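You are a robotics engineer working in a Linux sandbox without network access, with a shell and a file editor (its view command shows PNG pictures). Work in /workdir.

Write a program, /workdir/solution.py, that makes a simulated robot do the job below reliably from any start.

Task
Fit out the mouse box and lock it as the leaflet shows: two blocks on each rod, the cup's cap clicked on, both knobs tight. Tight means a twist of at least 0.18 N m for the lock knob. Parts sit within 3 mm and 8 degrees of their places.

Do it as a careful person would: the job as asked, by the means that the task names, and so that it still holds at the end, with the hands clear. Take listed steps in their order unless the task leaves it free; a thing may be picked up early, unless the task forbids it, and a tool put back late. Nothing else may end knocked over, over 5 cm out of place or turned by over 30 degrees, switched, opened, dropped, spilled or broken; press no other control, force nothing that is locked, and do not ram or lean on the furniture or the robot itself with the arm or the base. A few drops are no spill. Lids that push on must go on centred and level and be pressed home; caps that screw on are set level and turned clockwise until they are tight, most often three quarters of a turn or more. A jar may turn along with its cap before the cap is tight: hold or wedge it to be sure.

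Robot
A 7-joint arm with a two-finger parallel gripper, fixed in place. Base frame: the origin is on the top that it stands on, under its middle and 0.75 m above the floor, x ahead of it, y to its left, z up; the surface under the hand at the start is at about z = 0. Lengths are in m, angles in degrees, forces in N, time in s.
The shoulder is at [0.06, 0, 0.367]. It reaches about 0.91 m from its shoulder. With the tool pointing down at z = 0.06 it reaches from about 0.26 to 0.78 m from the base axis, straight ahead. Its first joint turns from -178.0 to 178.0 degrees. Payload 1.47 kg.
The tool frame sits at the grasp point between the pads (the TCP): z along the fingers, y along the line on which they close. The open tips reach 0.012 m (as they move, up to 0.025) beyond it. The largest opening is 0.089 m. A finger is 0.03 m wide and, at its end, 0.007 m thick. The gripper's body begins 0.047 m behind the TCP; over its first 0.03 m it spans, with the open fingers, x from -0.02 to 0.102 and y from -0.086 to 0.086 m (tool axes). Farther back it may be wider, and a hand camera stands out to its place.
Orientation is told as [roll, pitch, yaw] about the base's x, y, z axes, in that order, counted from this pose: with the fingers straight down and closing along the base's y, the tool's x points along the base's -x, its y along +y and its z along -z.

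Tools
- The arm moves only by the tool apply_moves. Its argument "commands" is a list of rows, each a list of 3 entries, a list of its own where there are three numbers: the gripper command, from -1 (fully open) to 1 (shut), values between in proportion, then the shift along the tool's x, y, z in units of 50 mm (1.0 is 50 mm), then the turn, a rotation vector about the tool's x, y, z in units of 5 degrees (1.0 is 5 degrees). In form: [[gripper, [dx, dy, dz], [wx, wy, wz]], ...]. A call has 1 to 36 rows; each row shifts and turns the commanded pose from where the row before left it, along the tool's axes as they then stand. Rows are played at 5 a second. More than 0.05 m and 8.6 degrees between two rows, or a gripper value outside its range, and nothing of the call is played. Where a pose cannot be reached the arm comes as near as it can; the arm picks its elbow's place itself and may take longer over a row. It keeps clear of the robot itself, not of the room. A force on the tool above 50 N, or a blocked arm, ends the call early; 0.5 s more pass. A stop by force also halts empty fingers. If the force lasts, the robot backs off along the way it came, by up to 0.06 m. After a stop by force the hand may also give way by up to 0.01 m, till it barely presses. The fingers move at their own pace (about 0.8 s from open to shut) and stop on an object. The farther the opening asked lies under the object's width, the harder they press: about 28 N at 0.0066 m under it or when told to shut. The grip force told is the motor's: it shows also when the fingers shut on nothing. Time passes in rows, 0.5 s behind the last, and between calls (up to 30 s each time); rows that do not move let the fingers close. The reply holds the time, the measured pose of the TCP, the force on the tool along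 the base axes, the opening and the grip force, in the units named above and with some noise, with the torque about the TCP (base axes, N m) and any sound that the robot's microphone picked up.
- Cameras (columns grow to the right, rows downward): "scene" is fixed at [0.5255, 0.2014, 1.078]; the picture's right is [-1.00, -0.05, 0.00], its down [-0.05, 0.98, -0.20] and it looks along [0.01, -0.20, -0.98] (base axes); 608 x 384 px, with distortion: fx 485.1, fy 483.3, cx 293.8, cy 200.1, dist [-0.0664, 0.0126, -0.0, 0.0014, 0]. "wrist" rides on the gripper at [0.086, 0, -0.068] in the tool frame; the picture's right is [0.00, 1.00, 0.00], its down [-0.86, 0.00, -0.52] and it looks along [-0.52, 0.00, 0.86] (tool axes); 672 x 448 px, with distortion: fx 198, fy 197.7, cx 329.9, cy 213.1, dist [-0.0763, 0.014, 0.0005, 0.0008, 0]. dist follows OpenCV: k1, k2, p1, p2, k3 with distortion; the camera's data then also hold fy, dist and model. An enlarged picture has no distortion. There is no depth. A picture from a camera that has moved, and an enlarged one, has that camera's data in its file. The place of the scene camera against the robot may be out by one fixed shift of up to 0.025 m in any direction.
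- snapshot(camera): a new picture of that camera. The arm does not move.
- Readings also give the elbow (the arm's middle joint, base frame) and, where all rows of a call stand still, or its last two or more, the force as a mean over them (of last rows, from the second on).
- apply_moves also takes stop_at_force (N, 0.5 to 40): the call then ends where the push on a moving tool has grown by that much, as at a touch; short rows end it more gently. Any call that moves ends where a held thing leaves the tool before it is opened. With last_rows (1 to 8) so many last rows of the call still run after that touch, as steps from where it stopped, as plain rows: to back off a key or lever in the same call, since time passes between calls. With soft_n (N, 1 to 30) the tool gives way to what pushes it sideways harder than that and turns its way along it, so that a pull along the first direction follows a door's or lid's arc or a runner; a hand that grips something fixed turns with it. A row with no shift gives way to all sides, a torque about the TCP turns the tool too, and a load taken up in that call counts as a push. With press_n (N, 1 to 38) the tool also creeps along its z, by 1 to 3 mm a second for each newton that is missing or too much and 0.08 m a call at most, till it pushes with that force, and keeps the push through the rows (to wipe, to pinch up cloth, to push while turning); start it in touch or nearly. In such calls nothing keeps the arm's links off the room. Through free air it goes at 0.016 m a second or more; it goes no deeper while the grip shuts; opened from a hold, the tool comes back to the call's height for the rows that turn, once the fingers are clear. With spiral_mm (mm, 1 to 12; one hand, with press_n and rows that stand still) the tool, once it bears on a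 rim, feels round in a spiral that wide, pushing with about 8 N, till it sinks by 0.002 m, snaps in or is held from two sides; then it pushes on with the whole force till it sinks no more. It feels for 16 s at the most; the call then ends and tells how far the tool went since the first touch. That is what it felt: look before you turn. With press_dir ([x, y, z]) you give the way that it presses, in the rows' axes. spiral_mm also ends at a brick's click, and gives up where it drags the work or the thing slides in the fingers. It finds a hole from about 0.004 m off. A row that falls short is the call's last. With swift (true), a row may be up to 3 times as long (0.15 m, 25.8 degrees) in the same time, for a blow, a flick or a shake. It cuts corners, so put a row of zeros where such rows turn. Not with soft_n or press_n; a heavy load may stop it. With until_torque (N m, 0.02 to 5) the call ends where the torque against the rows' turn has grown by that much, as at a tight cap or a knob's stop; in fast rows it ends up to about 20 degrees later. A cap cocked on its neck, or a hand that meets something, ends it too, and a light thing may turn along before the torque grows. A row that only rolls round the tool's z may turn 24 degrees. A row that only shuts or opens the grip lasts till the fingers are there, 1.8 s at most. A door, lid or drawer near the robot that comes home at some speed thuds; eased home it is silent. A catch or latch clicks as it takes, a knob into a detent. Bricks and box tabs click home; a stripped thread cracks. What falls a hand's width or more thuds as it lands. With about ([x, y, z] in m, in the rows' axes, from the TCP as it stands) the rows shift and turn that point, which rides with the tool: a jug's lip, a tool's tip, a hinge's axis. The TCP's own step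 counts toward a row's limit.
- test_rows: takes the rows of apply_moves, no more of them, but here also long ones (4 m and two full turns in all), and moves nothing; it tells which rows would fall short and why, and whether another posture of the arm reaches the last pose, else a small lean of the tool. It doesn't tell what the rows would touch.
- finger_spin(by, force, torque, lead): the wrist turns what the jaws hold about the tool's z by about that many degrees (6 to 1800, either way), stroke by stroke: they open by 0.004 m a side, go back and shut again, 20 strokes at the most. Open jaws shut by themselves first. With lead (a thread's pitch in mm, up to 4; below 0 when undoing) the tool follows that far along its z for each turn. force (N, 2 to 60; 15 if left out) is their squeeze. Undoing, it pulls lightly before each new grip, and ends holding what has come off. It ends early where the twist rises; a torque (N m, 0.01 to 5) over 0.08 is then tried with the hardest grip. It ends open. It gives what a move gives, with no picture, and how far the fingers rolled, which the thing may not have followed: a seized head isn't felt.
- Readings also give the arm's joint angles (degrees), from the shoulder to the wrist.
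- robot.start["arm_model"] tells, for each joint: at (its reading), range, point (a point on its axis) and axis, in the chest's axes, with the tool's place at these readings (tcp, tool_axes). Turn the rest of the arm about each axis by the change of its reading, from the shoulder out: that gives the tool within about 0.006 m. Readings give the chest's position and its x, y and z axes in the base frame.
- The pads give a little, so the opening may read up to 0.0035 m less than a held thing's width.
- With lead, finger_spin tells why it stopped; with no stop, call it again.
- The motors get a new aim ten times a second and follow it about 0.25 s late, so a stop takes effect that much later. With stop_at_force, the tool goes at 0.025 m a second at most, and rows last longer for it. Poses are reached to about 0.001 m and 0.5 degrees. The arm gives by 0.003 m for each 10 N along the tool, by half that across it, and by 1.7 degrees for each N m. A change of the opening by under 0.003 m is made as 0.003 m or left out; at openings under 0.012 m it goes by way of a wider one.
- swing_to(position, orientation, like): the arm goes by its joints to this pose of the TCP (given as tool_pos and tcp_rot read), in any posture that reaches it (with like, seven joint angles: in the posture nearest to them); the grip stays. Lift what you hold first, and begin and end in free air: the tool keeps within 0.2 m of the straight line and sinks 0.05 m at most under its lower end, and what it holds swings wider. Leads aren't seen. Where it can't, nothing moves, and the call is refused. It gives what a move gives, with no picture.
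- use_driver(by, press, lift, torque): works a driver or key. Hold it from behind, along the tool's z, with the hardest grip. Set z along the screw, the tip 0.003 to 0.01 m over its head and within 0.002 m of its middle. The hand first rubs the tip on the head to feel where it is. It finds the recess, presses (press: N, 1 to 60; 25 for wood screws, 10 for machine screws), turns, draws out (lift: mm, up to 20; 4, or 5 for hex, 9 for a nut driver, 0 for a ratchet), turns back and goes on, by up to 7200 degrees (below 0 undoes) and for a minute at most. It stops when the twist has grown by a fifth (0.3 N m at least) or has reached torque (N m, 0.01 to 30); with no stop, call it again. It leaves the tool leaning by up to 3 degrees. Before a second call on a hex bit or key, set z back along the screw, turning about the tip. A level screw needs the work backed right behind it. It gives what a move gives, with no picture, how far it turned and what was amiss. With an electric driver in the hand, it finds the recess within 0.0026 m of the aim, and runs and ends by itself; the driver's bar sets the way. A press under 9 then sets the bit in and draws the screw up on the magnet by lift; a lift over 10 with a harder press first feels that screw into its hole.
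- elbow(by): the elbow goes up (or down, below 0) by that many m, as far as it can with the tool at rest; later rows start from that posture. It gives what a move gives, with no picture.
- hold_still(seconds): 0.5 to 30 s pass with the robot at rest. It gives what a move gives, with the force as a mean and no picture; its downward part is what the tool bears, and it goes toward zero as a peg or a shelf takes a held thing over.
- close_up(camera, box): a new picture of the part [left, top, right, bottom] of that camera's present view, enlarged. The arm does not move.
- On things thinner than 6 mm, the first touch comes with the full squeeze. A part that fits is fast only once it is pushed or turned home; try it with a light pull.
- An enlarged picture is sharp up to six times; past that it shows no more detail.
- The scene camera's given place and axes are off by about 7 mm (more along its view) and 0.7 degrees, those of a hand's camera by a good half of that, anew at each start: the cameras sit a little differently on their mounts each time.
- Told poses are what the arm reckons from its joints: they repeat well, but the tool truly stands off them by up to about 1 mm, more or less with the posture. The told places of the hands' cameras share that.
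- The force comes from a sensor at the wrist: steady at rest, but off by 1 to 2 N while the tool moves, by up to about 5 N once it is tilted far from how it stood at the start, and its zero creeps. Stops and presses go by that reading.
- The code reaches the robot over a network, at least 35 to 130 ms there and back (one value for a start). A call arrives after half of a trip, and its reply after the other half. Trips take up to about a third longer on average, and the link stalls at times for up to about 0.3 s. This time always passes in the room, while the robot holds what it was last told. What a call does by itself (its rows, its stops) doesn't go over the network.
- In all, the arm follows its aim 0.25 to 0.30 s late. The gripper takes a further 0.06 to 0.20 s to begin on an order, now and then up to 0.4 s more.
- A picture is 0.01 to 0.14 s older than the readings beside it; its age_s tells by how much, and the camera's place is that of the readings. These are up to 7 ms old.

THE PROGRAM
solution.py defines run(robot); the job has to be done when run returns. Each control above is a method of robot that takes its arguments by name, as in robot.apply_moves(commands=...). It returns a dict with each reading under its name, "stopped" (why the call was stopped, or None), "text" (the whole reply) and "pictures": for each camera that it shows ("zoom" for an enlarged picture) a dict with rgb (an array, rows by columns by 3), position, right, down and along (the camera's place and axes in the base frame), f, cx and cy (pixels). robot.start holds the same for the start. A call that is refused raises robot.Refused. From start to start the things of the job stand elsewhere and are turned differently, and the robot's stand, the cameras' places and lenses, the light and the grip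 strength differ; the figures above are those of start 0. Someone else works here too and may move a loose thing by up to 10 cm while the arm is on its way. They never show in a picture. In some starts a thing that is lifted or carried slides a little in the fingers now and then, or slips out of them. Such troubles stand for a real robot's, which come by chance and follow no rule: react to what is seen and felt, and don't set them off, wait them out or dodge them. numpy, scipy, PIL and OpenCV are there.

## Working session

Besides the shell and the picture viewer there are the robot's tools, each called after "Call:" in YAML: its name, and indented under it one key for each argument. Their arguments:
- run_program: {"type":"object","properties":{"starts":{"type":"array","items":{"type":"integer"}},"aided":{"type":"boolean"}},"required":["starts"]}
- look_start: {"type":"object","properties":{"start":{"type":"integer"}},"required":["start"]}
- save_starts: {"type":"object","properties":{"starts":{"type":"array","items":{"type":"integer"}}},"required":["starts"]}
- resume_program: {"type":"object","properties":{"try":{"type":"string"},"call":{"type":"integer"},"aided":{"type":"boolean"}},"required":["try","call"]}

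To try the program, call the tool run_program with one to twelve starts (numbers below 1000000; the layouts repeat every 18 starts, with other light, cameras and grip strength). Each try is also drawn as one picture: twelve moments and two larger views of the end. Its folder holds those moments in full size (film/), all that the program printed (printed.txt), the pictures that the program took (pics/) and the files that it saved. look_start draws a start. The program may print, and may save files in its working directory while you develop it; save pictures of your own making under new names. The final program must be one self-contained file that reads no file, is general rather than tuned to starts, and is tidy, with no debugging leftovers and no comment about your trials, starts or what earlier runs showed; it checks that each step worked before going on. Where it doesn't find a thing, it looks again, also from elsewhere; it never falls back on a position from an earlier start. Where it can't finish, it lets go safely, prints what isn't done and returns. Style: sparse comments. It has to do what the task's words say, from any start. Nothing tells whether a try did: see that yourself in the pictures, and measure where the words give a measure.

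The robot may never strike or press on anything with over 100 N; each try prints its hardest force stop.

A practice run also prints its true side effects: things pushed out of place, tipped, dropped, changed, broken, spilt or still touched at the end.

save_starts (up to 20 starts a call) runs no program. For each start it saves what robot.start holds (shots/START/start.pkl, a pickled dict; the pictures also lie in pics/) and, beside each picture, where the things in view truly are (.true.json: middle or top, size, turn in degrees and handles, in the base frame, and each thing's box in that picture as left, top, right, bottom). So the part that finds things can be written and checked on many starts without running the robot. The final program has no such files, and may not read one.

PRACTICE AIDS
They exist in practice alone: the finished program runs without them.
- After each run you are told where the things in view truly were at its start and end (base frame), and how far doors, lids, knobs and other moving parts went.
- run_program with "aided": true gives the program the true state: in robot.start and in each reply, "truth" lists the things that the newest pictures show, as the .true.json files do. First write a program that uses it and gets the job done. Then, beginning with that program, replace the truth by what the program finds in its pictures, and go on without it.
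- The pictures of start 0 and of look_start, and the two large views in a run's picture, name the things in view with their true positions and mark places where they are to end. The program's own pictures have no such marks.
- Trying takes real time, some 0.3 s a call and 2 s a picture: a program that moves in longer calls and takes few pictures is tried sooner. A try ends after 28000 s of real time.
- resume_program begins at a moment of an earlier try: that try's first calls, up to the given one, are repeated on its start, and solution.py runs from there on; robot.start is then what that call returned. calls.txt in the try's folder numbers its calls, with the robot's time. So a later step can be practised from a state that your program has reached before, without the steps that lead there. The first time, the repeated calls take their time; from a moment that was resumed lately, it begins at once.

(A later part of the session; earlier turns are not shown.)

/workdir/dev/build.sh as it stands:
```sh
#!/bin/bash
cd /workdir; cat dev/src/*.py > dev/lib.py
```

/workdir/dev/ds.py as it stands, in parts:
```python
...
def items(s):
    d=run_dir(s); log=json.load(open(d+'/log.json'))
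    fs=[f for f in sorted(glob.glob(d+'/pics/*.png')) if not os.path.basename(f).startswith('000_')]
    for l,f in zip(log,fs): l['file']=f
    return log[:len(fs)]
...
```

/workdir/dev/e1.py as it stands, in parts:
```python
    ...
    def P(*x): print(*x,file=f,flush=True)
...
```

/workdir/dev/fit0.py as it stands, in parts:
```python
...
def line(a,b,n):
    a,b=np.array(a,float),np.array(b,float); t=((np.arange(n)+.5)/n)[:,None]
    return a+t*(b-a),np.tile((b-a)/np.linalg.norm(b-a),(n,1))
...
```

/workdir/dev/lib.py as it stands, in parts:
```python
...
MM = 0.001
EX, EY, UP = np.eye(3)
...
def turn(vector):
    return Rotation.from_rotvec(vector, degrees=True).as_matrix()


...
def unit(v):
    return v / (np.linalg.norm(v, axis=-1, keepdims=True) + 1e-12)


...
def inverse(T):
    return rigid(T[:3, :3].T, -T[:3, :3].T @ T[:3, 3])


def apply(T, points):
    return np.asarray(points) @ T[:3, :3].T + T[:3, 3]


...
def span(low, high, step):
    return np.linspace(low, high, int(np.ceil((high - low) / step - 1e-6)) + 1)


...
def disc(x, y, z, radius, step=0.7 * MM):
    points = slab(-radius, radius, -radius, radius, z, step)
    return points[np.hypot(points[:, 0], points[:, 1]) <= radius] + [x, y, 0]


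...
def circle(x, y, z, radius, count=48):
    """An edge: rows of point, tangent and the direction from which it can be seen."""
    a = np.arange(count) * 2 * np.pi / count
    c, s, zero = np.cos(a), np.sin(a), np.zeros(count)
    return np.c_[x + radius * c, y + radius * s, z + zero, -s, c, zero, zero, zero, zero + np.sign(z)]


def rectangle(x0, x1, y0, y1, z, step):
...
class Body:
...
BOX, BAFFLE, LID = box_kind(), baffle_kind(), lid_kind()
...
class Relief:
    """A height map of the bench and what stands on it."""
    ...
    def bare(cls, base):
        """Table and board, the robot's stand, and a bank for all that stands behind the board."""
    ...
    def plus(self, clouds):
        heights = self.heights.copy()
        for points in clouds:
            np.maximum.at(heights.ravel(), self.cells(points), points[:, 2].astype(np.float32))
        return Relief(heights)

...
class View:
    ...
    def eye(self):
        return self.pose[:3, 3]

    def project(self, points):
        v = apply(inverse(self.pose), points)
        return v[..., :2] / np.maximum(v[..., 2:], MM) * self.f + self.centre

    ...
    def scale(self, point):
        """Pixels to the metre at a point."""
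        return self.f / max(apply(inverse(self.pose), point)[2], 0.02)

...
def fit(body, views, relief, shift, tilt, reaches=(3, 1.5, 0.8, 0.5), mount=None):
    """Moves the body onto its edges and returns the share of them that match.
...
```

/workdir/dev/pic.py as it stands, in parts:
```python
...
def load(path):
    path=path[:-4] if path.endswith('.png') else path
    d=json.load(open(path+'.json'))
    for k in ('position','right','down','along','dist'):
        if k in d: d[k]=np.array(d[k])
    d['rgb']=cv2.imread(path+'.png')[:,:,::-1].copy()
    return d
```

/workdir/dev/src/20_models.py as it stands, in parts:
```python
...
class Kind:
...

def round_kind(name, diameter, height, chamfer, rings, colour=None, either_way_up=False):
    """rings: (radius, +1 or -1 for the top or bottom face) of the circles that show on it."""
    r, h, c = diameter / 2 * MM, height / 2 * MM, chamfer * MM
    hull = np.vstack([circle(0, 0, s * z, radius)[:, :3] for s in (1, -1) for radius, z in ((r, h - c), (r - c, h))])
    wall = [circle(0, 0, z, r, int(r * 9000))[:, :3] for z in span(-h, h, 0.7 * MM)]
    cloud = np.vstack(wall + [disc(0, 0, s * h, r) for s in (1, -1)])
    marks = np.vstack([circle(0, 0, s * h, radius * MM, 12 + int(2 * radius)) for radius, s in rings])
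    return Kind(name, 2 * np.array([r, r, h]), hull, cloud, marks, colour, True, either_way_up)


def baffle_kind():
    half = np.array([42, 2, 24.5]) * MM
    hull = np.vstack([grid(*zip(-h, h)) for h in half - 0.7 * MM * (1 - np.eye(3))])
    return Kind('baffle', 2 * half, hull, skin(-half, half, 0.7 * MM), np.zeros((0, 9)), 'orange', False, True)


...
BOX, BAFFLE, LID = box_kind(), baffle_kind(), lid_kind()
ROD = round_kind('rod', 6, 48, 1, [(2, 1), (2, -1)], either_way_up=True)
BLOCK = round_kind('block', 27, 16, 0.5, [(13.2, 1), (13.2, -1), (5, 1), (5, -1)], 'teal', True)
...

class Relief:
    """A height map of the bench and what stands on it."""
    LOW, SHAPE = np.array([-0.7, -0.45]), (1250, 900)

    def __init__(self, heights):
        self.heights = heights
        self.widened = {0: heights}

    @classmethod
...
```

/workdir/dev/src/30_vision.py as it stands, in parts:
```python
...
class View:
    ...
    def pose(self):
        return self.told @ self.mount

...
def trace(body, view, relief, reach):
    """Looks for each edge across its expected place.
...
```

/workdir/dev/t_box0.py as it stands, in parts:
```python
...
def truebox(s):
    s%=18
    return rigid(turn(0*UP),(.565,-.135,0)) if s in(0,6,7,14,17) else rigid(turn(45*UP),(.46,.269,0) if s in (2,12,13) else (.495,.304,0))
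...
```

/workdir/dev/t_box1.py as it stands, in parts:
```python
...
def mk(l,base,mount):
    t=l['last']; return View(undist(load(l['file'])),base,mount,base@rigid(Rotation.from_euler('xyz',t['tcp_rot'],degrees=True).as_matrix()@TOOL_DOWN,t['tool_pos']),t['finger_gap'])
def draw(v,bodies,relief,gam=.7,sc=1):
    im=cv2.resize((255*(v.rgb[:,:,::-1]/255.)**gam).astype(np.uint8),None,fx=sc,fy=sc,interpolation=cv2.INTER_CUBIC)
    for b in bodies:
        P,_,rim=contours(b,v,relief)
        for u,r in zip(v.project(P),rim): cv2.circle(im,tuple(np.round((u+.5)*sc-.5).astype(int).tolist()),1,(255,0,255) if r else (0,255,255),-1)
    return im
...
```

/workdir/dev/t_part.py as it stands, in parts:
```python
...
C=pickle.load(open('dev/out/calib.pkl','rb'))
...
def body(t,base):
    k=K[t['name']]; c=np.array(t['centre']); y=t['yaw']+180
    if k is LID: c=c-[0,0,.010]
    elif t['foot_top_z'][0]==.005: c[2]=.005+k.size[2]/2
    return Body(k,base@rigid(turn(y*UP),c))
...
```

```bash
cd /workdir; cat dev/base.py; cat dev/proto3.py; cat dev/t_box1.py; cat dev/t_box0.py; cat dev/pic.py; ls runs | tail -50; ls shots
```

```text
import numpy as np, time, pickle
from scipy.spatial.transform import Rotation as Rot
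R0=np.diag([-1.,1,-1])
def rot(rpy): return Rot.from_euler('xyz',rpy,degrees=True).as_matrix()@R0
def rpy(R): return Rot.from_matrix(R@R0).as_euler('xyz',degrees=True)
def rv(v): return Rot.from_rotvec(np.radians(v)).as_matrix()
class Arm:
    def __init__(s,robot):
        s.r=robot; s.last=robot.start; s.g=-1; s.sync()
        if s.last['finger_gap']<0.085: s.g=1-2*s.last['finger_gap']/0.0889 if s.last['finger_force']<3 else 1
    def pose(s): return np.array(s.last['tool_pos']),rot(s.last['tcp_rot'])
    def sync(s): s.p,s.R=s.pose()
    def rows(s,p1,R1,step=0.045,ang=8):
        p,R=s.p,s.R
        w=Rot.from_matrix(R.T@R1).as_rotvec()
        n=int(max(1,np.ceil(np.linalg.norm(p1-p)/step),np.ceil(np.degrees(np.linalg.norm(w))/ang)))
        out=[];d=(np.array(p1)-p)/n
        for i in range(n):
            out.append([s.g,(R.T@d/0.05).tolist(),(np.degrees(w)/n/5).tolist()])
            R=R@Rot.from_rotvec(w/n).as_matrix()
        return out
    def show(s,tag):
        l=s.last
        ex=[x for x in l['text'].split('\n') if x.split(':')[0] not in ('clock','tool_pos','tcp_rot','contact_force','torque','finger_gap','finger_force','joint angles','elbow','chest position','chest axes',"joints allow a turn about the tool's z of")]
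        print(tag,'->',l['tool_pos'],l['tcp_rot'],'F',l['contact_force'],'T',l['torque'],'gap',l['finger_gap'],l['finger_force'],'t',l['clock'],l['stopped'] or '',ex or '')
    def go(s,p1,e=None,step=0.045,**k):
        R1=s.R if e is None else rot(e) if np.ndim(e)==1 else e
        p1=np.array(p1,float)
        rows=s.rows(p1,R1,step)
        s.last=s.r.apply_moves(commands=rows,**k)
        s.p,s.R=p1,R1
        if s.last['stopped'] or 'press_n' in k or np.linalg.norm(s.pose()[0]-p1)>0.004: s.sync()
        s.show('go %s'%np.round(p1,4))
        return s.last
    def grip(s,gap):
        s.g=float(np.clip(1-2*gap/0.0889,-1,1))
        s.last=s.r.apply_moves(commands=[[s.g,[0,0,0],[0,0,0]]]); s.show('grip %g'%gap)
    def still(s,t=.5): s.last=s.r.hold_still(seconds=t)
    def swing(s,p,e,**k):
        s.last=s.r.swing_to(position=list(map(float,p)),orientation=list(map(float,e)),**k)
        s.p,s.R=np.array(p,float),rot(e); s.show('swing')
    def cam(s):
        p,R=s.pose()
        C=R@np.array([[0,1,0],[-.856,0,-.517],[-.517,0,.856]]).T
        return p+R@[0.086,0,-0.068],C
    def zoom(s,X,half):
        c,C=s.cam(); v=C.T@(np.array(X)-c); w=s.W
        x,y=v[:2]/v[2]; r2=x*x+y*y; k=1+w['dist'][0]*r2+w['dist'][1]*r2*r2
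        u,vv=w['f']*x*k+w['cx'],w['f']*y*k+w['cy']
        h=max(half*w['f']/v[2],448/12)
        b=[max(0,u-1.5*h),max(0,vv-h),min(672,u+1.5*h),min(448,vv+h)]
        return s.r.close_up(camera='wrist',box=[int(round(q)) for q in b])['pictures']['zoom']
    W=dict(f=198,cx=330,cy=213,dist=[-.076,.014])
import json
def tip(gap): return 0.012+np.sqrt(0.055**2-(gap/2-0.009)**2)-0.042
def slab(x0,x1,y0,y1,z,s=.004):
    x,y=np.meshgrid(np.linspace(x0,x1,int((x1-x0)/s)+2),np.linspace(y0,y1,int((y1-y0)/s)+2))
    return np.c_[x.ravel(),y.ravel(),np.full(x.size,z)]
def disc(c,r,z):
    a=np.arange(16)*np.pi/8
    return np.c_[c[0]+r*np.cos(a),c[1]+r*np.sin(a),np.full(16,z)]
def clearance(P,p,R,gap):
    q=(P-p)@R; h=tip(gap)-q[:,2]; best=1
    for x0,x1,y,h0 in ((-.015,.015,gap/2+.008,0),(-.016,.016,gap/2+.015,.011),(-.02,.02,gap/2+.028,.03),(-.02,.02,gap/2+.044,.05),(.0,.11,.025,.066),(-.045,.045,.06,.095)):
        d=np.c_[np.maximum(0,np.maximum(x0-q[:,0],q[:,0]-x1)),np.maximum(0,abs(q[:,1])-y),np.maximum(0,h0-h)]
        best=min(best,np.linalg.norm(d,axis=1).min())
    return best
class Lost(Exception): pass
def run(robot):
    a=Arm(robot); a.W=robot.start['pictures']['wrist']
    T=robot.start['truth']
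    if isinstance(T,dict): T=T['things']
    bf=[t for t in T if t['name']=='baffle']; bf=[bf[0]]+[b for b in bf if b['centre']!=bf[0]['centre']][:1]
    th=(bf[0]['yaw']+180+180)%360-180; RB=rv([0,0,th])
    B=np.mean([t['centre'] for t in bf],0)*[1,1,0]-RB@[0,.15,0]
    print('box',B,th)
    def W(x,y,z=0): return B+RB@[x,y,z]
    def L(p): return RB.T@(np.array(p)-B)
    log=[]; seen={}
    def note(r,tag):
        T=r['truth']
        if isinstance(T,dict): T=T['things']
        log.append(dict(tag=tag,truth=T,last={k:a.last[k] for k in ('tool_pos','tcp_rot','finger_gap','clock')})); seen['T']=T
        json.dump(log,open('log.json','w'))
        return T
    class Rb:
        def __getattr__(s,n): return getattr(robot,n)
        def close_up(s,**k):
            r=robot.close_up(**k); note(r,seen['tag']); return r
    a.r=Rb()
    def zoom(X,h,tag): seen['tag']=tag; a.zoom(X,h); return seen['T']
    def snap(tag): return note(robot.snapshot(camera='wrist'),tag)
    def ori(yaw,lean=0): return rot([0,0,yaw+th])@rv([0,lean,0])
    def go(p,yaw=None,lean=0,**k):
        if yaw is None: r=a.go(p,**k)
        else:
            az0=np.degrees(np.arctan2(a.p[1],a.p[0])); az1=np.degrees(np.arctan2(p[1],p[0]))
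            y0=np.degrees(np.arctan2(-a.R[0,1],a.R[1,1]))
            e0=180+az0-a.last['joint angles'][6]; y0=e0+(y0-e0+180)%360-180
            y1=az1+(yaw+th-az1)%360
            if abs(y1-y0)>150: a.go((a.p+p)/2,rot([0,0,(y0+y1)/2]))
            r=a.go(p,ori(yaw,lean),**k)
        return r
    def hand(name,tag,h=.035):
        p,R=a.pose(); T=zoom(p+R@[0,0,0.025],h,tag+' '+name)
        c=sorted([t for t in T if t['name']==name],key=lambda t:np.linalg.norm(t['centre']-p))
        if not c: print('HAND',tag,name,'not seen'); return None
        o=R.T@(c[0]['centre']-p)
        print('HAND',tag,name,np.round(o*1000,1),'tilt',c[0].get('tilt'),'yaw',c[0].get('yaw'),'gap',a.last['finger_gap'],a.last['finger_force'])
        return o
    def held(name,w):
        if a.last['finger_gap']<w-.003 or a.last['finger_force']<5:
            a.still(1); a.show('LOST '+name); a.go(a.p*[1,1,0]+[0,0,.2])
            T=snap('lost '+name); p=a.p.copy(); go(p*[1,1,0]+[0,0,.16]+RB@[.086,0,0]*-1,180); T=T+zoom(p*[1,1,0]+[0,0,.03],.09,'lost2 '+name); print('AT',L(p)); print('LOST',name,{(*np.round(L(t['centre']),3).tolist(),t.get('tilt'),t.get('yaw')-th) for t in T if t['name']==name})
            a.grip(.089); raise Lost()
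    a.go(a.p*[1,1,0]+[0,0,max(a.p[2],.32)])
    go(W(-.1,.05,.32),180)
    a.last=robot.elbow(by=.3); a.show('elbow'); print(a.last['joint angles'])
    snap('overview')
    for yaw,lean,p in ((180,0,[-.07,0,.22]),(90,0,[0,.07,.2]),(90,30,[0,.0,.17]),(-90,30,[0,0,.15]),(-90,0,[0,-.05,.15])):
        go(W(*p),yaw,lean); a.still(); zoom(W(0,0,.07),.095 if yaw!=180 else .13,'calib')
    static=np.vstack([slab(-.11,.11,-.07,.07,.081),slab(-.135,.135,-.075,.075,.028),slab(-.13,-.11,-.01,.01,.097),slab(.11,.13,-.01,.01,.097),
        slab(-.092,-.032,.141,.159,.019),slab(.032,.092,.141,.159,.019),disc((-.185,-.075),.009,.02),disc((-.24,-.075),.009,.02)])
    parts={}
    def survey():
        T=[]
        for p in ([-.22,0,.25],[.03,.1,.25]):
            go(W(*p),-90); T+=snap('survey')
        out=[]
        for t in T:
            if t['name'] in ('baffle','bait rod','bait block','lure cup','vented cap','lock knob','box lid') and all(o['name']!=t['name'] or np.linalg.norm(np.subtract(o['centre'],t['centre']))>.01 for o in out): out.append(t)
        parts['all']=out
    def loose(name): return [t for t in parts['all'] if t['name']==name and not (abs(L(t['centre'])[0])<.135 and abs(L(t['centre'])[1])<.07) and t.get('tilt',0)<10]
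    def pick(name,up,w,yaws=None):
        if not loose(name): survey()
        if not loose(name): print('NONE',name); raise Lost()
        t=loose(name)[0]; parts['all'].remove(t); c=np.array(t['centre'])
        for i in range(3):
            z=t['foot_top_z'][0]+up+tip(w); gap=w+.012
            P=np.vstack([static]+[disc(L(o['centre']),o['size'][0]/2,o['foot_top_z'][1]) for o in parts['all'] if o['name'] not in ('baffle','box lid')])@RB.T+B
            az=np.degrees(np.arctan2(c[1],c[0]))
            cand=yaws or [y for y in range(90,300,10) if np.hypot(*c[:2])>.27 or abs((y+th-az)%360-180)<50]
            yaw=max(cand,key=lambda y:min(.008,clearance(P,c*[1,1,0]+[0,0,z],ori(y),gap))-1e-5*abs(y-270))
            a.g=1-2*gap/0.0889
            go(c*[1,1,0]+[0,0,.17],yaw)
            a.go([*c[:2],z+0.055]); T=zoom(c,0.045,'hover '+name)
            n=sorted([u for u in T if u['name']==name],key=lambda u:np.linalg.norm(u['centre']-c))
            if n and np.linalg.norm(n[0]['centre']-c)<.002: break
            a.go([*c[:2],.2]); T=snap('moved')
            n=sorted([u for u in T if u['name']==name and all(np.linalg.norm(np.subtract(u['centre'],o['centre']))>.01 for o in parts['all'])],key=lambda u:np.linalg.norm(u['centre']-c))
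            print('MOVED',name,L(c),[(L(u['centre']),u['yaw']) for u in n[:1]])
            if not n: raise Lost()
            t=n[0]; c=np.array(t['centre'])
        a.go([*c[:2],z],stop_at_force=8)
        a.grip(0); o=hand(name,'gripped'); held(name,w)
        a.go([*c[:2],z+0.03],step=0.01); held(name,w)
        a.go([*c[:2],z+0.1]); held(name,w); hand(name,'lifted')
        return z-t['foot_top_z'][0]
    def place(name,xy,yaw,z,drop,w,f=8):
        go(xy*[1,1,0]+[0,0,max(a.p[2],z+drop+.012)],yaw); held(name,w)
        a.go([*xy[:2],z+drop+0.012]); held(name,w); o=hand(name,'above')
        if o is not None and abs(o[0])>.0012: xy=xy-a.R@[o[0],0,0]
        a.go([*xy[:2],z+drop+0.004])
        a.go([*xy[:2],z-0.006],step=0.003,stop_at_force=f)
        short=a.last['tool_pos'][2]-z
        print('SHORT',name,round(short*1000,1),a.last['text'].count('snap'))
        if short>.004:
            a.last=robot.apply_moves(commands=[[a.g,[0,0,0],[0,0,0]]]*3,press_n=10,spiral_mm=4); a.sync(); a.show('SPIRAL')
            a.go([*a.p[:2],z-0.006],step=0.003,stop_at_force=f); print('SHORT2',name,round((a.last['tool_pos'][2]-z)*1000,1))
        hand(name,'down')
        if name=='lock knob': 
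            pass
        a.grip(w+0.012)
        a.go([*a.p[:2],0.15]); T=zoom([*xy[:2],0.06],0.05,'placed '+name)
        print('PLACED',name,[(np.round(L(t['centre']),3).tolist(),t.get('tilt')) for t in T if t['name']==name and np.linalg.norm((t['centre']-xy)[:2])<.04])
        a.go([*a.p[:2],0.17])
    survey()
    jobs=[('baffle',.031,.004,[180],W(s*.0648,.012),180,.0315,.05,8) for s in (1,-1)]
    jobs+=[('bait rod',.031,.006,[270],W(s*.065,-.03),270,.031,.012,8) for s in (1,-1)]
    jobs+=[('bait block',.004,.027,None,W(s*.065,-.03),270,.043+.016*k,.036-.016*k,8) for k in (0,1) for s in (1,-1)]
    jobs+=[('lure cup',.011,.034,None,W(0,-.035),270,.031,.005,8),('vented cap',.002,.04,None,W(0,-.035),270,.05,.007,25)]
    def do(jobs):
      for name,up,w,yaws,xy,yaw,z,drop,f in jobs:
        try:
            h=pick(name,up,w,yaws); place(name,xy,yaw,z+h,drop,w,f)
        except Lost: pass
    do(jobs)
    try:
        a.g=-1; go(W(.15,.035,.2),180,35); T=snap('lid far')
        t=[t for t in T if t['name']=='box lid'][0]; c=np.array(t['centre'])*[1,1,0]; y=t['yaw']-th; y=180+(y+90+90)%180-90
        go(c+[0,0,.12],y,35); T=zoom(c,.11,'lid hover'); t2=[t for t in T if t['name']=='box lid'][0]
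        if t2['centre']!=t['centre']:
            print('MOVED lid',t,t2); t=t2; c=np.array(t['centre'])*[1,1,0]; y=t['yaw']-th; y=180+(y+90+90)%180-90; go(c+[0,0,.12],y,35)
        a.go(c+[0,0,.035],stop_at_force=8); a.grip(0); hand('box lid','gripped',.12)
        a.go(c+[0,0,.07],step=.01); held('box lid',.07); a.go(c*.98+[0,0,.14],step=.02); held('box lid',.07); hand('box lid','lifted',.12)
        go(W(0,0,.14),90 if abs((t['yaw']-th+90+180)%360-180)<90 else 270,35,step=.02); held('box lid',.07); a.go(W(0,0,.135)); held('box lid',.07); hand('box lid','above',.12)
        a.go(W(0,0,.105),step=.003,stop_at_force=8); print('SHORT lid',round((a.last['tool_pos'][2]-.111)*1000,1))
        a.grip(.089); a.go(W(0,0,.2)); T=zoom(W(0,0,.09),.11,'placed lid'); print('PLACED lid',[(np.round(L(t['centre']),3).tolist(),t.get('tilt'),t['yaw']) for t in T if t['name']=='box lid'])
    except Lost: pass
    go(W(-.1,0,.2),180)
    do([('lock knob',.006,.027,None,W(s*.12,0),180,.0905,.007,5) for s in (1,-1)])
from t_box0 import *
out={}
def mk(l,base,mount):
    t=l['last']; return View(undist(load(l['file'])),base,mount,base@rigid(Rotation.from_euler('xyz',t['tcp_rot'],degrees=True).as_matrix()@TOOL_DOWN,t['tool_pos']),t['finger_gap'])
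def draw(v,bodies,relief,gam=.7,sc=1):
    im=cv2.resize((255*(v.rgb[:,:,::-1]/255.)**gam).astype(np.uint8),None,fx=sc,fy=sc,interpolation=cv2.INTER_CUBIC)
    for b in bodies:
        P,_,rim=contours(b,v,relief)
        for u,r in zip(v.project(P),rim): cv2.circle(im,tuple(np.round((u+.5)*sc-.5).astype(int).tolist()),1,(255,0,255) if r else (0,255,255),-1)
    return im
if __name__=='__main__':
  np.set_printoptions(precision=2,suppress=True,linewidth=150)
  for s in STARTS:
    t=time.time()
    T=spot_box(View(undist(load(files(s,'overview')[0])),np.eye(4))); base=inverse(T); mount=np.eye(4)
    views=[mk(l,base,mount) for l in items(s) if l['tag']=='calib']
    box=Body(BOX,np.eye(4)); bare=Relief.bare(base)
    q=calibrate(box,views,bare,mount); rel=bare.plus([box.cloud])
    print(s,round(q,2),err(T@box.pose,s),turn_vector(box.pose[:3,:3])[:2],mount[:3,3]*1e3,turn_vector(mount[:3,:3]),np.array([match(box,[v],rel) for v in views]),round(time.time()-t,1))
    out[s]=(T@box.pose,mount)
    if s==6: cv2.imwrite('dev/out/a.png',np.vstack([np.hstack([draw(v,[box],rel) for v in vs]) for vs in (views[:2],views[3:])]))
  pickle.dump(out,open('dev/out/calib.pkl','wb'))
import sys; sys.path.insert(0,'dev')
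from lib import *; from ds import *
import pickle,time
def undist(p):
    if 'dist' not in p: return p
    K=np.array([[p['f'],0,p['cx']],[0,p['fy'],p['cy']],[0,0,1]]); K2=K.copy(); K2[1,1]=p['f']
    q=dict(p); q['rgb']=cv2.undistort(p['rgb'],K,np.array(p['dist']),None,K2); return q
def truebox(s):
    s%=18
    return rigid(turn(0*UP),(.565,-.135,0)) if s in(0,6,7,14,17) else rigid(turn(45*UP),(.46,.269,0) if s in (2,12,13) else (.495,.304,0))
def err(T,s):
    if T is None: return None
    E=inverse(truebox(s))@T; return np.round(np.r_[E[:3,3]*1e3,turn_vector(E[:3,:3])[2]],1)
if __name__=='__main__':
  for s in range(18):
    st=pickle.load(open('shots/%d/start.pkl'%s,'rb')); t=time.time()
    o=[err(spot_box(View(undist(st['pictures'][c]),np.eye(4))),s) for c in ('scene','wrist')]
    if s in STARTS: o+=[err(spot_box(View(undist(load(f)),np.eye(4))),s) for f in files(s,'overview')+files(s,'survey')[1:2]]
    print(s,*o,round(time.time()-t,1))
import json,cv2,numpy as np
def load(path):
    path=path[:-4] if path.endswith('.png') else path
    d=json.load(open(path+'.json'))
    for k in ('position','right','down','along','dist'):
        if k in d: d[k]=np.array(d[k])
    d['rgb']=cv2.imread(path+'.png')[:,:,::-1].copy()
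    return d
002_start1
003_start7
004_start7
005_start7
006_start7
007_start7
008_start7
009_start7
010_start0
010_start1
011_start10
011_start11
011_start12
011_start13
011_start14
011_start2
011_start3
011_start4
011_start5
011_start6
011_start8
011_start9
012_start0
0
1
10
11
12
13
14
15
16
17
2
3
4
5
6
7
8
9
```

View /workdir/start0/pics/000_scene.png

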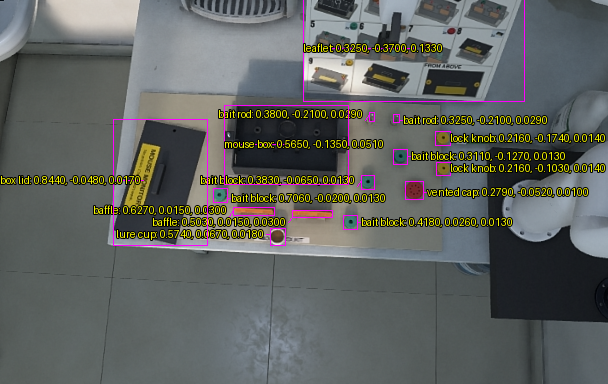

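```bash
cd /workdir; cat > dev/lay.py <<'E'
from t_box0 import *
import json,glob
def truth(s):
    T=[]
    for f in glob.glob('shots/%d/pics/*.true.json'%s):
        d=json.load(open(f)); d=d['things'] if isinstance(d,dict) else d
        for t in d:
            if all(t['name']!=o['name'] or t['centre']!=o['centre'] for o in T): T.append(t)
    return T
if __name__=='__main__':
  import matplotlib; 
E
cat > dev/lay2.py <<'E'
from t_box0 import *
import json,glob
def truth(s):
    T=[]
    for f in glob.glob('shots/%d/pics/*.true.json'%s):
        d=json.load(open(f)); d=d['things'] if isinstance(d,dict) else d
        for t in d:
            if 'centre' in t and all(t['name']!=o['name'] or t['centre']!=o['centre'] for o in T): T.append(t)
    return T
if __name__=='__main__':
  im=np.full((2*470,3*620,3),255,np.uint8)
  col={'bait block':(160,160,0),'lure cup':(0,80,160),'vented cap':(0,0,255),'lock knob':(0,200,220),'bait rod':(0,0,0)}
  im=np.full((5*230,4*420,3),255,np.uint8)
  for s in range(18):
    B=inverse(truebox(s)); o=np.array([(s%4)*420+215,(s//4)*230+140]); P=lambda p:tuple((o+np.array([p[0],-p[1]])*520).astype(int).tolist())
    cv2.rectangle(im,P((-.35,-.125)),P((.35,.215)),(180,180,180)); cv2.rectangle(im,P((-.135,-.075)),P((.135,.075)),(90,90,90)); cv2.putText(im,str(s),P((-.02,-.02)),0,.7,(0,0,0))
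    for x in (-.062,.062): cv2.line(im,P((x-.042,.15)),P((x+.042,.15)),(0,140,255),2)
    for t in truth(s):
        c=apply(B,t['centre'])
        if t['name'] in col: cv2.circle(im,P(c),max(2,int(t['size'][0]*260)),col[t['name']],-1)
        if t['name']=='box lid':
            R=B[:3,:3]@turn((t['yaw']+180)*UP); q=[P(c+R@[x,y,0]) for x,y in ((-.132,-.072),(.132,-.072),(.132,.072),(-.132,.072))]
            cv2.polylines(im,[np.array(q)],True,(0,0,0)); cv2.circle(im,P(c+R@[0,.04,0]),3,(0,200,220),-1)
    b=apply(B,[0,0,0]); 
    for r in (.26,):
        a=np.radians(np.arange(-60,100,3)); q=[P(apply(B,[r*np.cos(x),r*np.sin(x),0])) for x in a]; q=[p for p in q if abs(p[0]-o[0])<210 and -135<p[1]-o[1]<90]
        cv2.polylines(im,[np.array(q)],False,(255,0,255))
  cv2.imwrite('dev/out/a.png',im)
E
rm dev/lay.py; python dev/lay2.py; python dev/t_part.py >/dev/null; python dev/lay2.py; echo ok
```

```text
ok
```

View /workdir/dev/out/a.png

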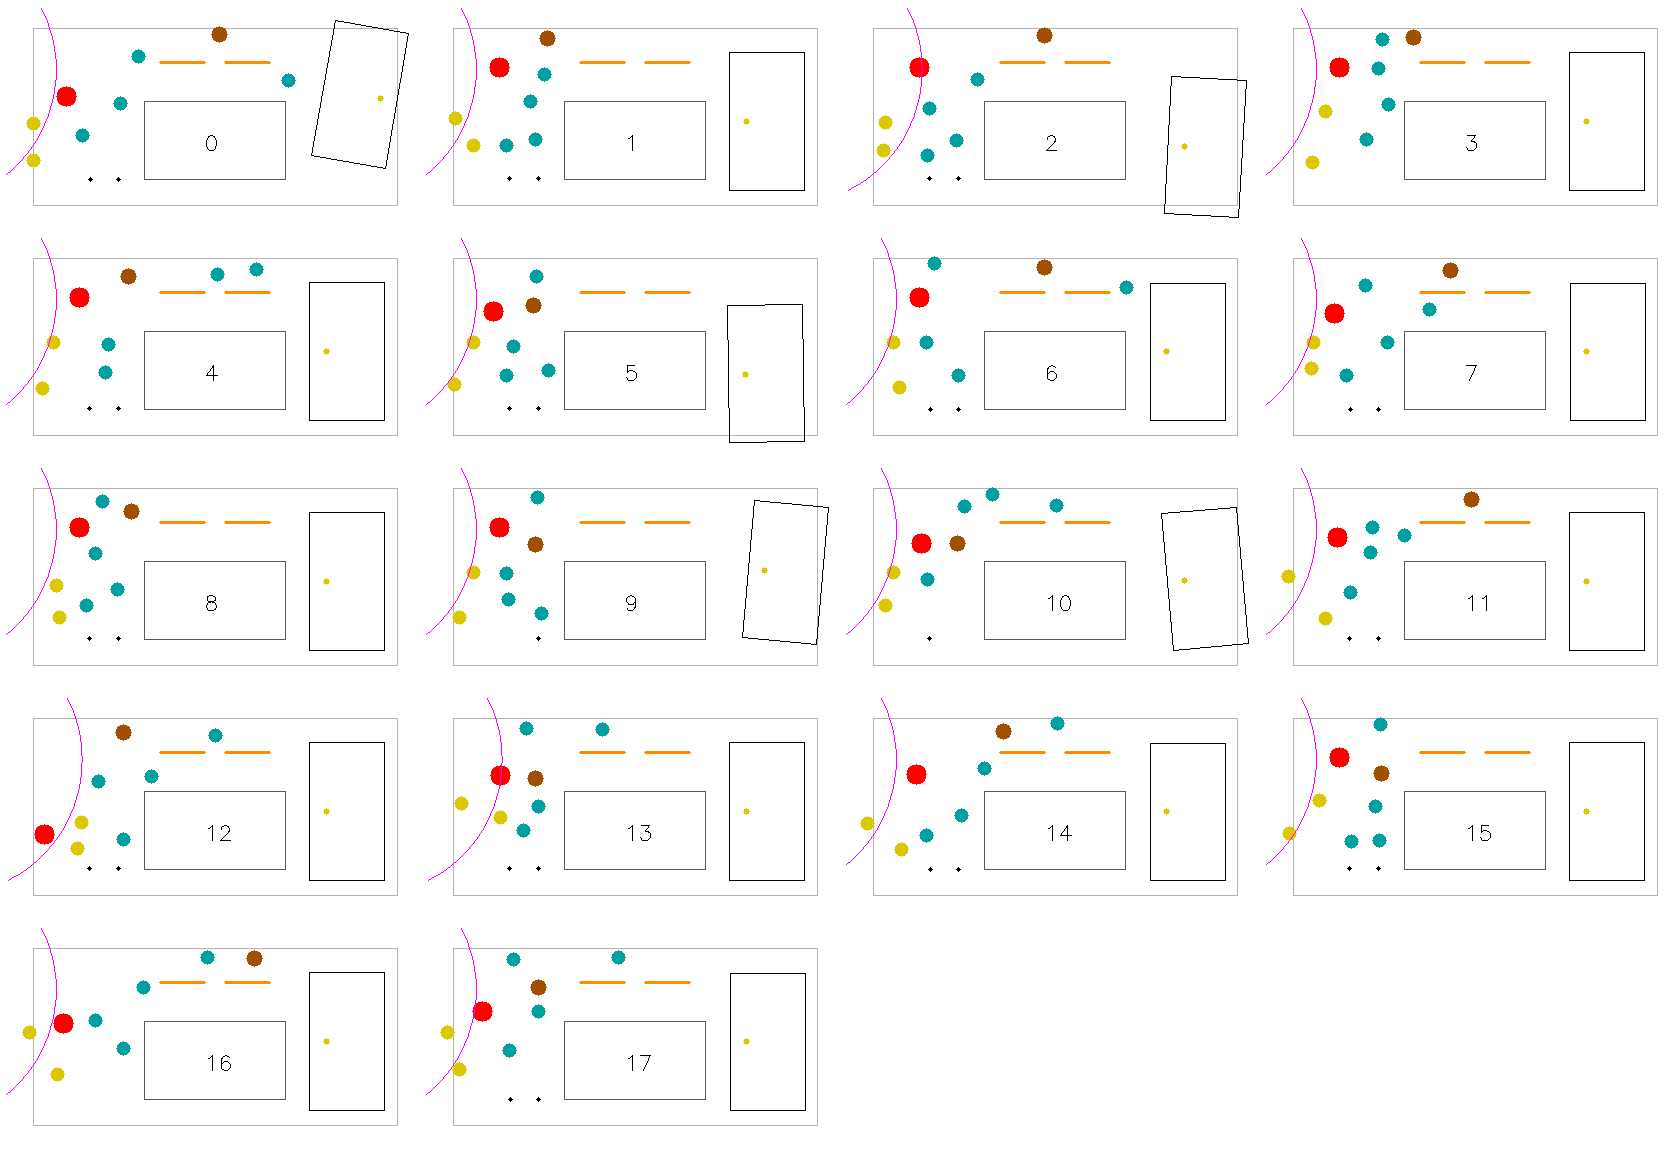

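```bash
cd /workdir; dev/build.sh; python dev/t_part.py; cat > dev/t_shape.py <<'E'
from t_part import *
import lib
def collect(name,tag='hover'):
    out=[]
    for s in STARTS:
        base=inverse(C[s][0]); mount=C[s][1]; rel=Relief.bare(base).plus([Body(BOX,np.eye(4)).cloud])
        for l in items(s):
            if l['tag']==tag+' '+name:
                ts=sorted([t for t in l['truth'] if t['name']==name],key=lambda t:np.linalg.norm(np.subtract(t['centre'],l['last']['tool_pos']-np.array([0,0,.02]))))
                if ts: out.append((mk(l,base,mount),body(ts[0],base),rel,ts[0]))
    return out
if __name__=='__main__':
    ims=[]
    for name in ('bait block','lock knob','lure cup','vented cap'):
        D=collect(name); print(name,D[0][3])
        row=[]
        for v,b,rel,t in D[3::len(D)//4][:3]:
            fit(b,[v],rel,(3,3,.1),(.2,.2,2)); u=v.project(b.at); r=int(.026*v.scale(b.at)); im=draw(v,[b],rel,sc=3); x,y=int(u[0]-r)*3,int(u[1]-r)*3
            row.append(cv2.resize(im[max(y,0):y+6*r,max(x,0):x+6*r],(400,400),interpolation=cv2.INTER_AREA))
        ims.append(np.vstack(row))
    cv2.imwrite('dev/out/a.png',np.hstack(ims))
E
python dev/t_shape.py
```

```text
baffle hover           28 q [0.24 0.78 0.97] med [ 1.39  0.28 -0.    0.06 -0.1 ] mad [1.39 0.92 0.   0.06 1.27]
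baffle gripped         28 q [0.48 0.61 0.74] med [ 0.09  0.02 -0.    0.16 -0.11] mad [0.15 0.45 0.   0.17 1.  ]
baffle lifted          26 q [0.44 0.67 0.76] med [-0.   -0.02  0.24  0.21 -0.09] mad [0.01 0.24 0.47 0.14 0.73]
baffle above           26 q [0.52 0.68 0.76] med [ 0.01  0.01 -0.41  0.32 -0.22] mad [0.02 0.2  1.2  0.21 1.02]
bait rod hover         28 q [0.4  0.77 0.8 ] med [-0.63  0.63 -0.    0.06  1.06] mad [0.6  0.86 0.   0.03 1.07]
bait rod gripped       28 q [0.38 0.63 0.7 ] med [-0.43 -0.19 -0.    0.24  1.07] mad [0.3  0.55 0.   0.17 0.55]
bait rod lifted        28 q [0.54 0.84 0.94] med [ 0.01  0.09 -0.45  0.65  1.25] mad [0.07 0.25 0.55 0.12 0.39]
bait rod above         25 q [0.6  0.82 0.88] med [ 0.06 -0.16  0.13  0.64  1.07] mad [0.04 0.27 0.42 0.13 0.46]
bait block hover       56 q [0.31 0.37 0.41] med [-0.02  0.5  -0.01  0.05  0.84] mad [0.87 0.9  0.   0.03 1.62]
bait block gripped     49 q [0.31 0.4  0.45] med [-0.37 -0.44 -0.01  0.1   0.68] mad [0.2  0.6  0.   0.05 0.7 ]
bait block lifted      49 q [0.35 0.54 0.64] med [ 0.26  0.   -1.03  0.16  0.79] mad [0.09 0.19 0.34 0.08 0.52]
bait block above       48 q [0.31 0.43 0.48] med [ 0.12 -0.09 -0.91  0.17  0.65] mad [0.04 0.17 0.38 0.11 0.67]
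lure cup hover         14 q [0.8  0.87 0.92] med [-0.56  0.82 -0.01  0.07  1.67] mad [0.94 0.52 0.   0.03 1.43]
lure cup gripped       14 q [0.5  0.77 0.83] med [-0.2  -0.65 -0.    0.14  0.78] mad [0.26 0.64 0.   0.07 0.65]
lure cup lifted        14 q [0.54 0.79 0.83] med [ 0.02 -0.02 -0.15  0.24  0.9 ] mad [0.11 0.38 0.24 0.08 0.66]
lure cup above         14 q [0.46 0.63 0.77] med [ 0.18 -0.26  0.17  0.32  0.67] mad [0.08 0.33 0.29 0.1  0.37]
vented cap hover       14 q [0.9  0.92 0.93] med [-0.77  0.39 -0.01  0.06  1.56] mad [1.11 1.19 0.01 0.03 1.61]
vented cap gripped     11 q [0.52 0.59 0.72] med [-0.33 -0.71 -0.02  0.2   0.92] mad [0.14 0.88 0.01 0.07 0.55]
vented cap lifted      11 q [0.53 0.85 0.91] med [ 0.22  0.03 -0.44  0.37  0.86] mad [0.06 0.15 0.53 0.15 0.3 ]
vented cap above       11 q [0.25 0.56 0.71] med [ 0.16 -0.06 -0.99  0.49  0.97] mad [0.19 0.19 0.59 0.35 0.09]
lock knob hover        26 q [0.41 0.43 0.47] med [-1.51  0.43 -0.    0.06  0.97] mad [0.9  0.95 0.01 0.03 1.57]
lock knob gripped      22 q [0.29 0.36 0.46] med [-0.   -0.37 -0.01  0.21  0.73] mad [0.31 0.72 0.01 0.08 0.72]
lock knob lifted       22 q [0.35 0.41 0.5 ] med [ 0.09 -0.04 -0.12  0.29  0.76] mad [0.04 0.15 0.26 0.14 0.56]
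lock knob above        21 q [0.27 0.36 0.47] med [ 0.02 -0.3   0.16  0.46  0.36] mad [0.05 0.38 0.87 0.27 0.74]
bait block {'name': 'bait block', 'centre': [0.383, -0.065, 0.013], 'size': [0.027, 0.027, 0.016], 'yaw': -35.0, 'tilt': 0, 'foot_top_z': [0.005, 0.021]}
lock knob {'name': 'lock knob', 'centre': [0.216, -0.174, 0.014], 'size': [0.027, 0.027, 0.017], 'yaw': -108.0, 'tilt': 0, 'foot_top_z': [0.005, 0.022]}
lure cup {'name': 'lure cup', 'centre': [0.574, 0.067, 0.018], 'size': [0.034, 0.034, 0.026], 'yaw': 99.0, 'tilt': 0, 'foot_top_z': [0.005, 0.031]}
vented cap {'name': 'vented cap', 'centre': [0.279, -0.052, 0.01], 'size': [0.04, 0.04, 0.01], 'yaw': -100.0, 'tilt': 0, 'foot_top_z': [0.005, 0.015]}
```

View /workdir/dev/out/a.png

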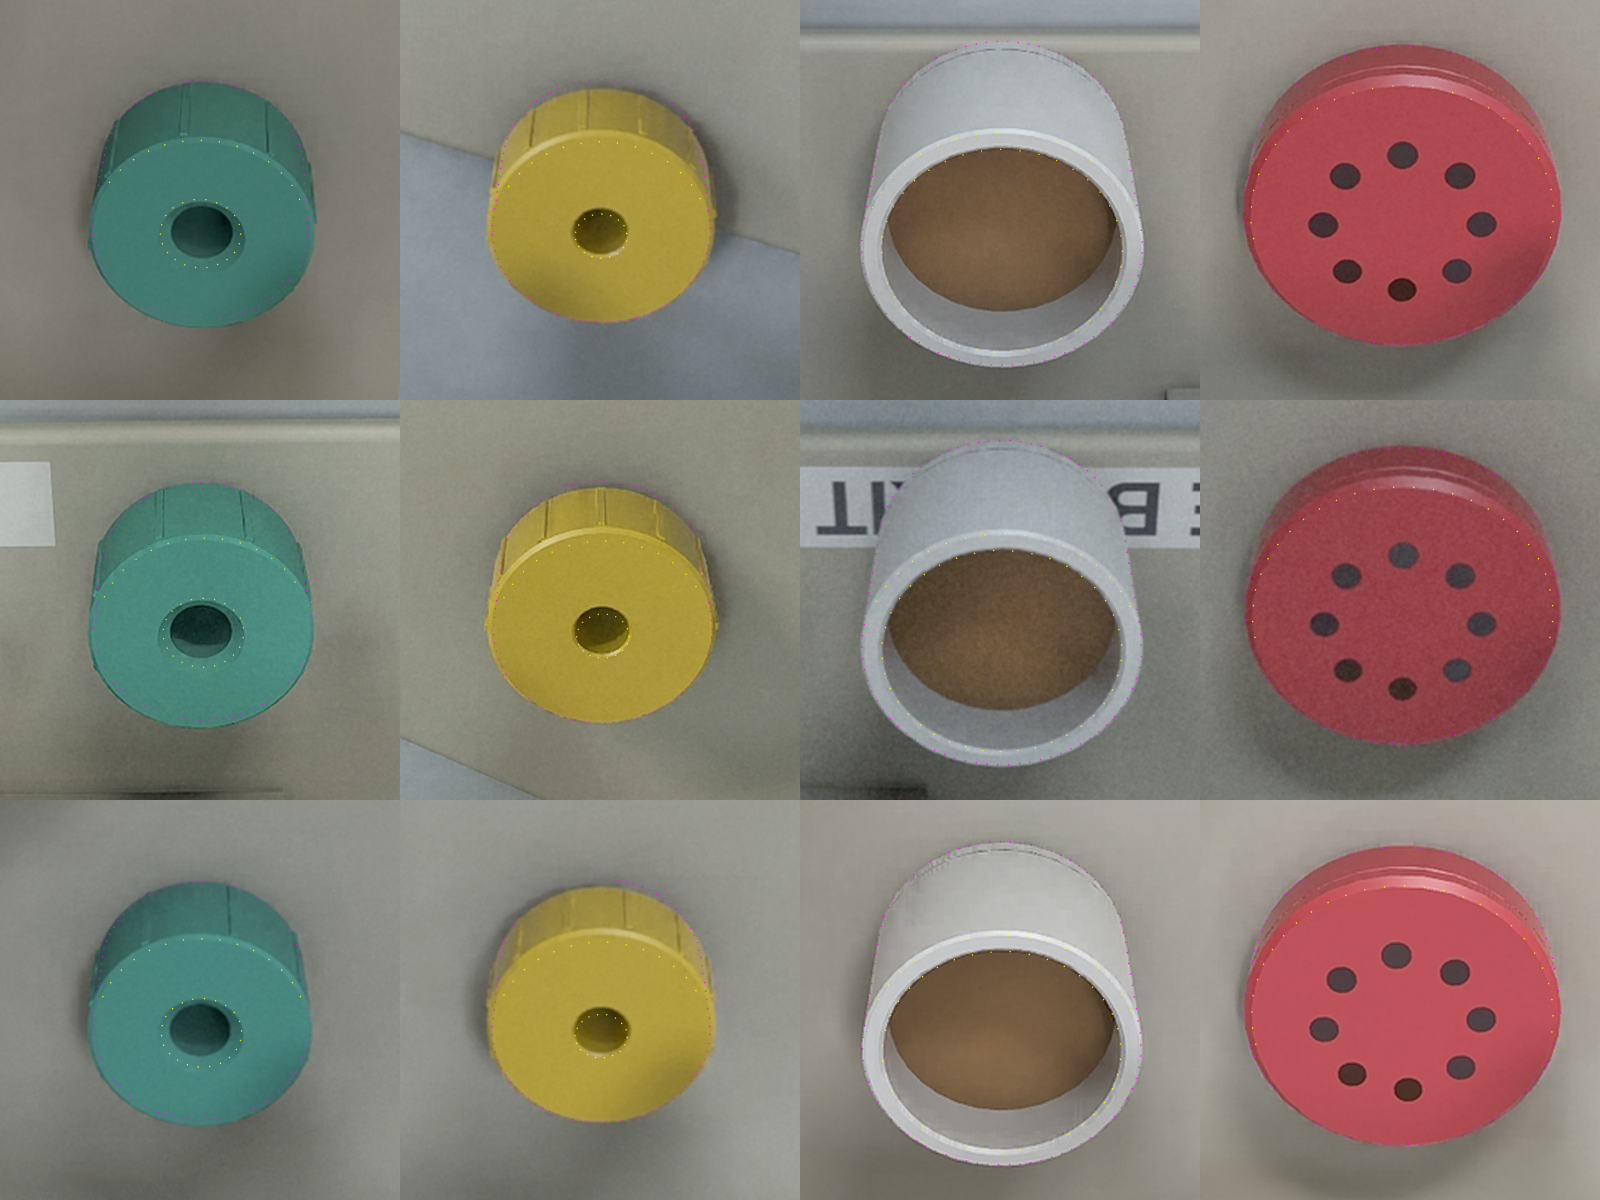

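```bash
cd /workdir; python - <<'E'
import re
p='dev/src/20_models.py'; s=open(p).read()
a=s.index('def round_kind'); b=s.index('def baffle_kind')
s=s[:a]+'''def round_kind(name, profile, rings, colour=None, either_way_up=False):
    """profile: radius and height (mm) of the outer corners; rings: those of the circles on its faces."""
    profile, rings = np.array(profile) * MM, np.array(rings) * MM
    if either_way_up:
        profile, rings = np.vstack([profile, profile * [1, -1]]), np.vstack([rings, rings * [1, -1]])
    r, h = abs(profile).max(0)
    hull = np.vstack([circle(0, 0, z, radius)[:, :3] for radius, z in profile])
    wall = [circle(0, 0, z, r, int(r * 9000))[:, :3] for z in span(-h, h, 0.7 * MM)]
    cloud = np.vstack(wall + [disc(0, 0, s * h, r) for s in (1, -1)])
    marks = np.vstack([circle(0, 0, z, radius, 12 + int(2 * radius / MM)) for radius, z in rings])
    return Kind(name, 2 * np.array([r, r, h]), hull, cloud, marks, colour, True, either_way_up)


'''+s[b:]
a=s.index("ROD = round_kind"); b=s.index('class Relief')
s=s[:a]+'''ROD = round_kind('rod', [(2, 24), (3, 23)], [(2, 24)], either_way_up=True)
BLOCK = round_kind('block', [(13, 8), (13.5, 7.5)], [(13.2, 8), (3.7, 6.7)], 'teal', True)
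CUP = round_kind('cup', [(16.5, 13), (17, 12.5), (17, -12.5), (16.5, -13)], [(16.7, 13), (14.5, 13), (16.7, -13)])
CAP = round_kind('cap', [(19, 5), (20, 4), (20, -4), (19, -5)], [(19, 5), (19, -5)], 'red')
KNOB = round_kind('knob', [(12.5, 8.5), (13.5, 7.5), (13.5, -7.5), (12.5, -8.5)], [(13.5, 7.5), (3.2, 8.5)], 'yellow')


'''+s[b:]
open(p,'w').write(s)
E
dev/build.sh; cat > dev/t_shape2.py <<'E'
from t_shape import *
def resid(name,kind,D):
    R=defaultdict(list); Q=[]
    for v,b,rel,t in D:
        b=Body(kind,b.pose.copy()); Q.append(fit(b,[v],rel,(3,3,.1),(.2,.2,2)))
        P,N,n=trace(b,v,rel,1.0*MM); L=apply(inverse(b.pose),P); r=np.hypot(*L[:,:2].T)
        miss=-(N*(P-v.eye)).sum(1); out=np.sign((N*(P-(b.at+b.axis*L[:,2:]))).sum(1)); side=((P-b.at)@unit((v.eye-b.at)*[1,1,0]))/r
        for ri,z,m,sd in zip(r,L[:,2],miss*out,side): R[round(ri*1e3,1) if abs(z)>kind.size[2]/2-.0021 else 0,round(z*1e3,1) if abs(z)>kind.size[2]/2-.0021 else 0,'near' if sd>.6 else 'far' if sd<-.6 else 'side'].append(m*1e3)
    print(name,np.percentile(Q,[0,20,50]))
    for k in sorted(R):
        if len(R[k])>2*len(D): print('   ',k,round(len(R[k])/len(D),1),np.percentile(R[k],[20,50,80]))
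if __name__=='__main__':
  for name,k in (('bait block',BLOCK),('lock knob',KNOB),('lure cup',CUP),('vented cap',CAP)):
    resid(name,k,collect(name)[::2 if name in('bait block',) else 1])
E
python dev/t_shape2.py
```

```text
bait block [0.4  0.43 0.47]
    (0, 0, 'side') 11.7 [0.33 0.56 0.84]
    (np.float64(3.7), np.float64(6.7), 'far') 5.6 [0.26 0.38 0.45]
    (np.float64(3.7), np.float64(6.7), 'near') 5.8 [-0.33 -0.26 -0.19]
    (np.float64(3.7), np.float64(6.7), 'side') 7.6 [-0.14  0.02  0.19]
    (np.float64(13.2), np.float64(8.0), 'near') 11.4 [0.45 0.58 0.68]
    (np.float64(13.2), np.float64(8.0), 'side') 2.8 [0.56 0.72 0.79]
    (np.float64(13.5), np.float64(-7.5), 'near') 23.2 [0.03 0.07 0.14]
    (np.float64(13.5), np.float64(-7.5), 'side') 11.2 [0.2  0.29 0.4 ]
    (np.float64(13.5), np.float64(7.5), 'far') 22.5 [0.72 0.84 0.93]
    (np.float64(13.5), np.float64(7.5), 'side') 17.5 [0.5  0.62 0.73]
lock knob [0.54 0.57 0.59]
    (0, 0, 'side') 11.0 [0.16 0.44 0.84]
    (np.float64(3.2), np.float64(8.5), 'far') 5.4 [-0.96 -0.86 -0.7 ]
    (np.float64(3.2), np.float64(8.5), 'near') 5.4 [-0.05  0.76  0.92]
    (np.float64(3.2), np.float64(8.5), 'side') 7.2 [-0.5  -0.08  0.42]
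    (np.float64(13.5), np.float64(-7.5), 'near') 23.3 [-0.43 -0.25 -0.08]
    (np.float64(13.5), np.float64(-7.5), 'side') 11.3 [0.15 0.32 0.5 ]
    (np.float64(13.5), np.float64(7.5), 'far') 23.2 [-0.04 -0.01  0.05]
    (np.float64(13.5), np.float64(7.5), 'near') 11.1 [0.34 0.43 0.54]
    (np.float64(13.5), np.float64(7.5), 'side') 19.7 [0.2  0.39 0.6 ]
lure cup [0.8  0.87 0.92]
    (0, 0, 'side') 15.7 [0.09 0.13 0.17]
    (np.float64(14.5), np.float64(13.0), 'far') 12.1 [-0.36 -0.28 -0.2 ]
    (np.float64(14.5), np.float64(13.0), 'near') 12.2 [0.09 0.17 0.23]
    (np.float64(14.5), np.float64(13.0), 'side') 16.7 [-0.2  -0.11 -0.03]
    (np.float64(16.7), np.float64(13.0), 'near') 13.2 [-0.06  0.44  0.53]
    (np.float64(16.7), np.float64(13.0), 'side') 3.5 [0.37 0.47 0.52]
    (np.float64(17.0), np.float64(-12.5), 'near') 22.1 [-0.11 -0.05 -0.01]
    (np.float64(17.0), np.float64(-12.5), 'side') 9.9 [-0.01  0.05  0.1 ]
    (np.float64(17.0), np.float64(12.5), 'far') 22.0 [0.08 0.16 0.24]
    (np.float64(17.0), np.float64(12.5), 'side') 17.5 [0.01 0.09 0.15]
vented cap [0.9  0.92 0.93]
    (0, 0, 'side') 4.4 [-0.29 -0.16 -0.05]
    (np.float64(19.0), np.float64(5.0), 'near') 13.9 [-0.17 -0.12 -0.06]
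    (np.float64(19.0), np.float64(5.0), 'side') 12.9 [-0.07  0.03  0.83]
    (np.float64(20.0), np.float64(-4.0), 'near') 25.8 [0.05 0.12 0.2 ]
    (np.float64(20.0), np.float64(-4.0), 'side') 10.1 [-0.18  0.01  0.09]
    (np.float64(20.0), np.float64(4.0), 'far') 25.9 [-0.02  0.05  0.11]
    (np.float64(20.0), np.float64(4.0), 'side') 22.5 [-0.07  0.01  0.06]
```

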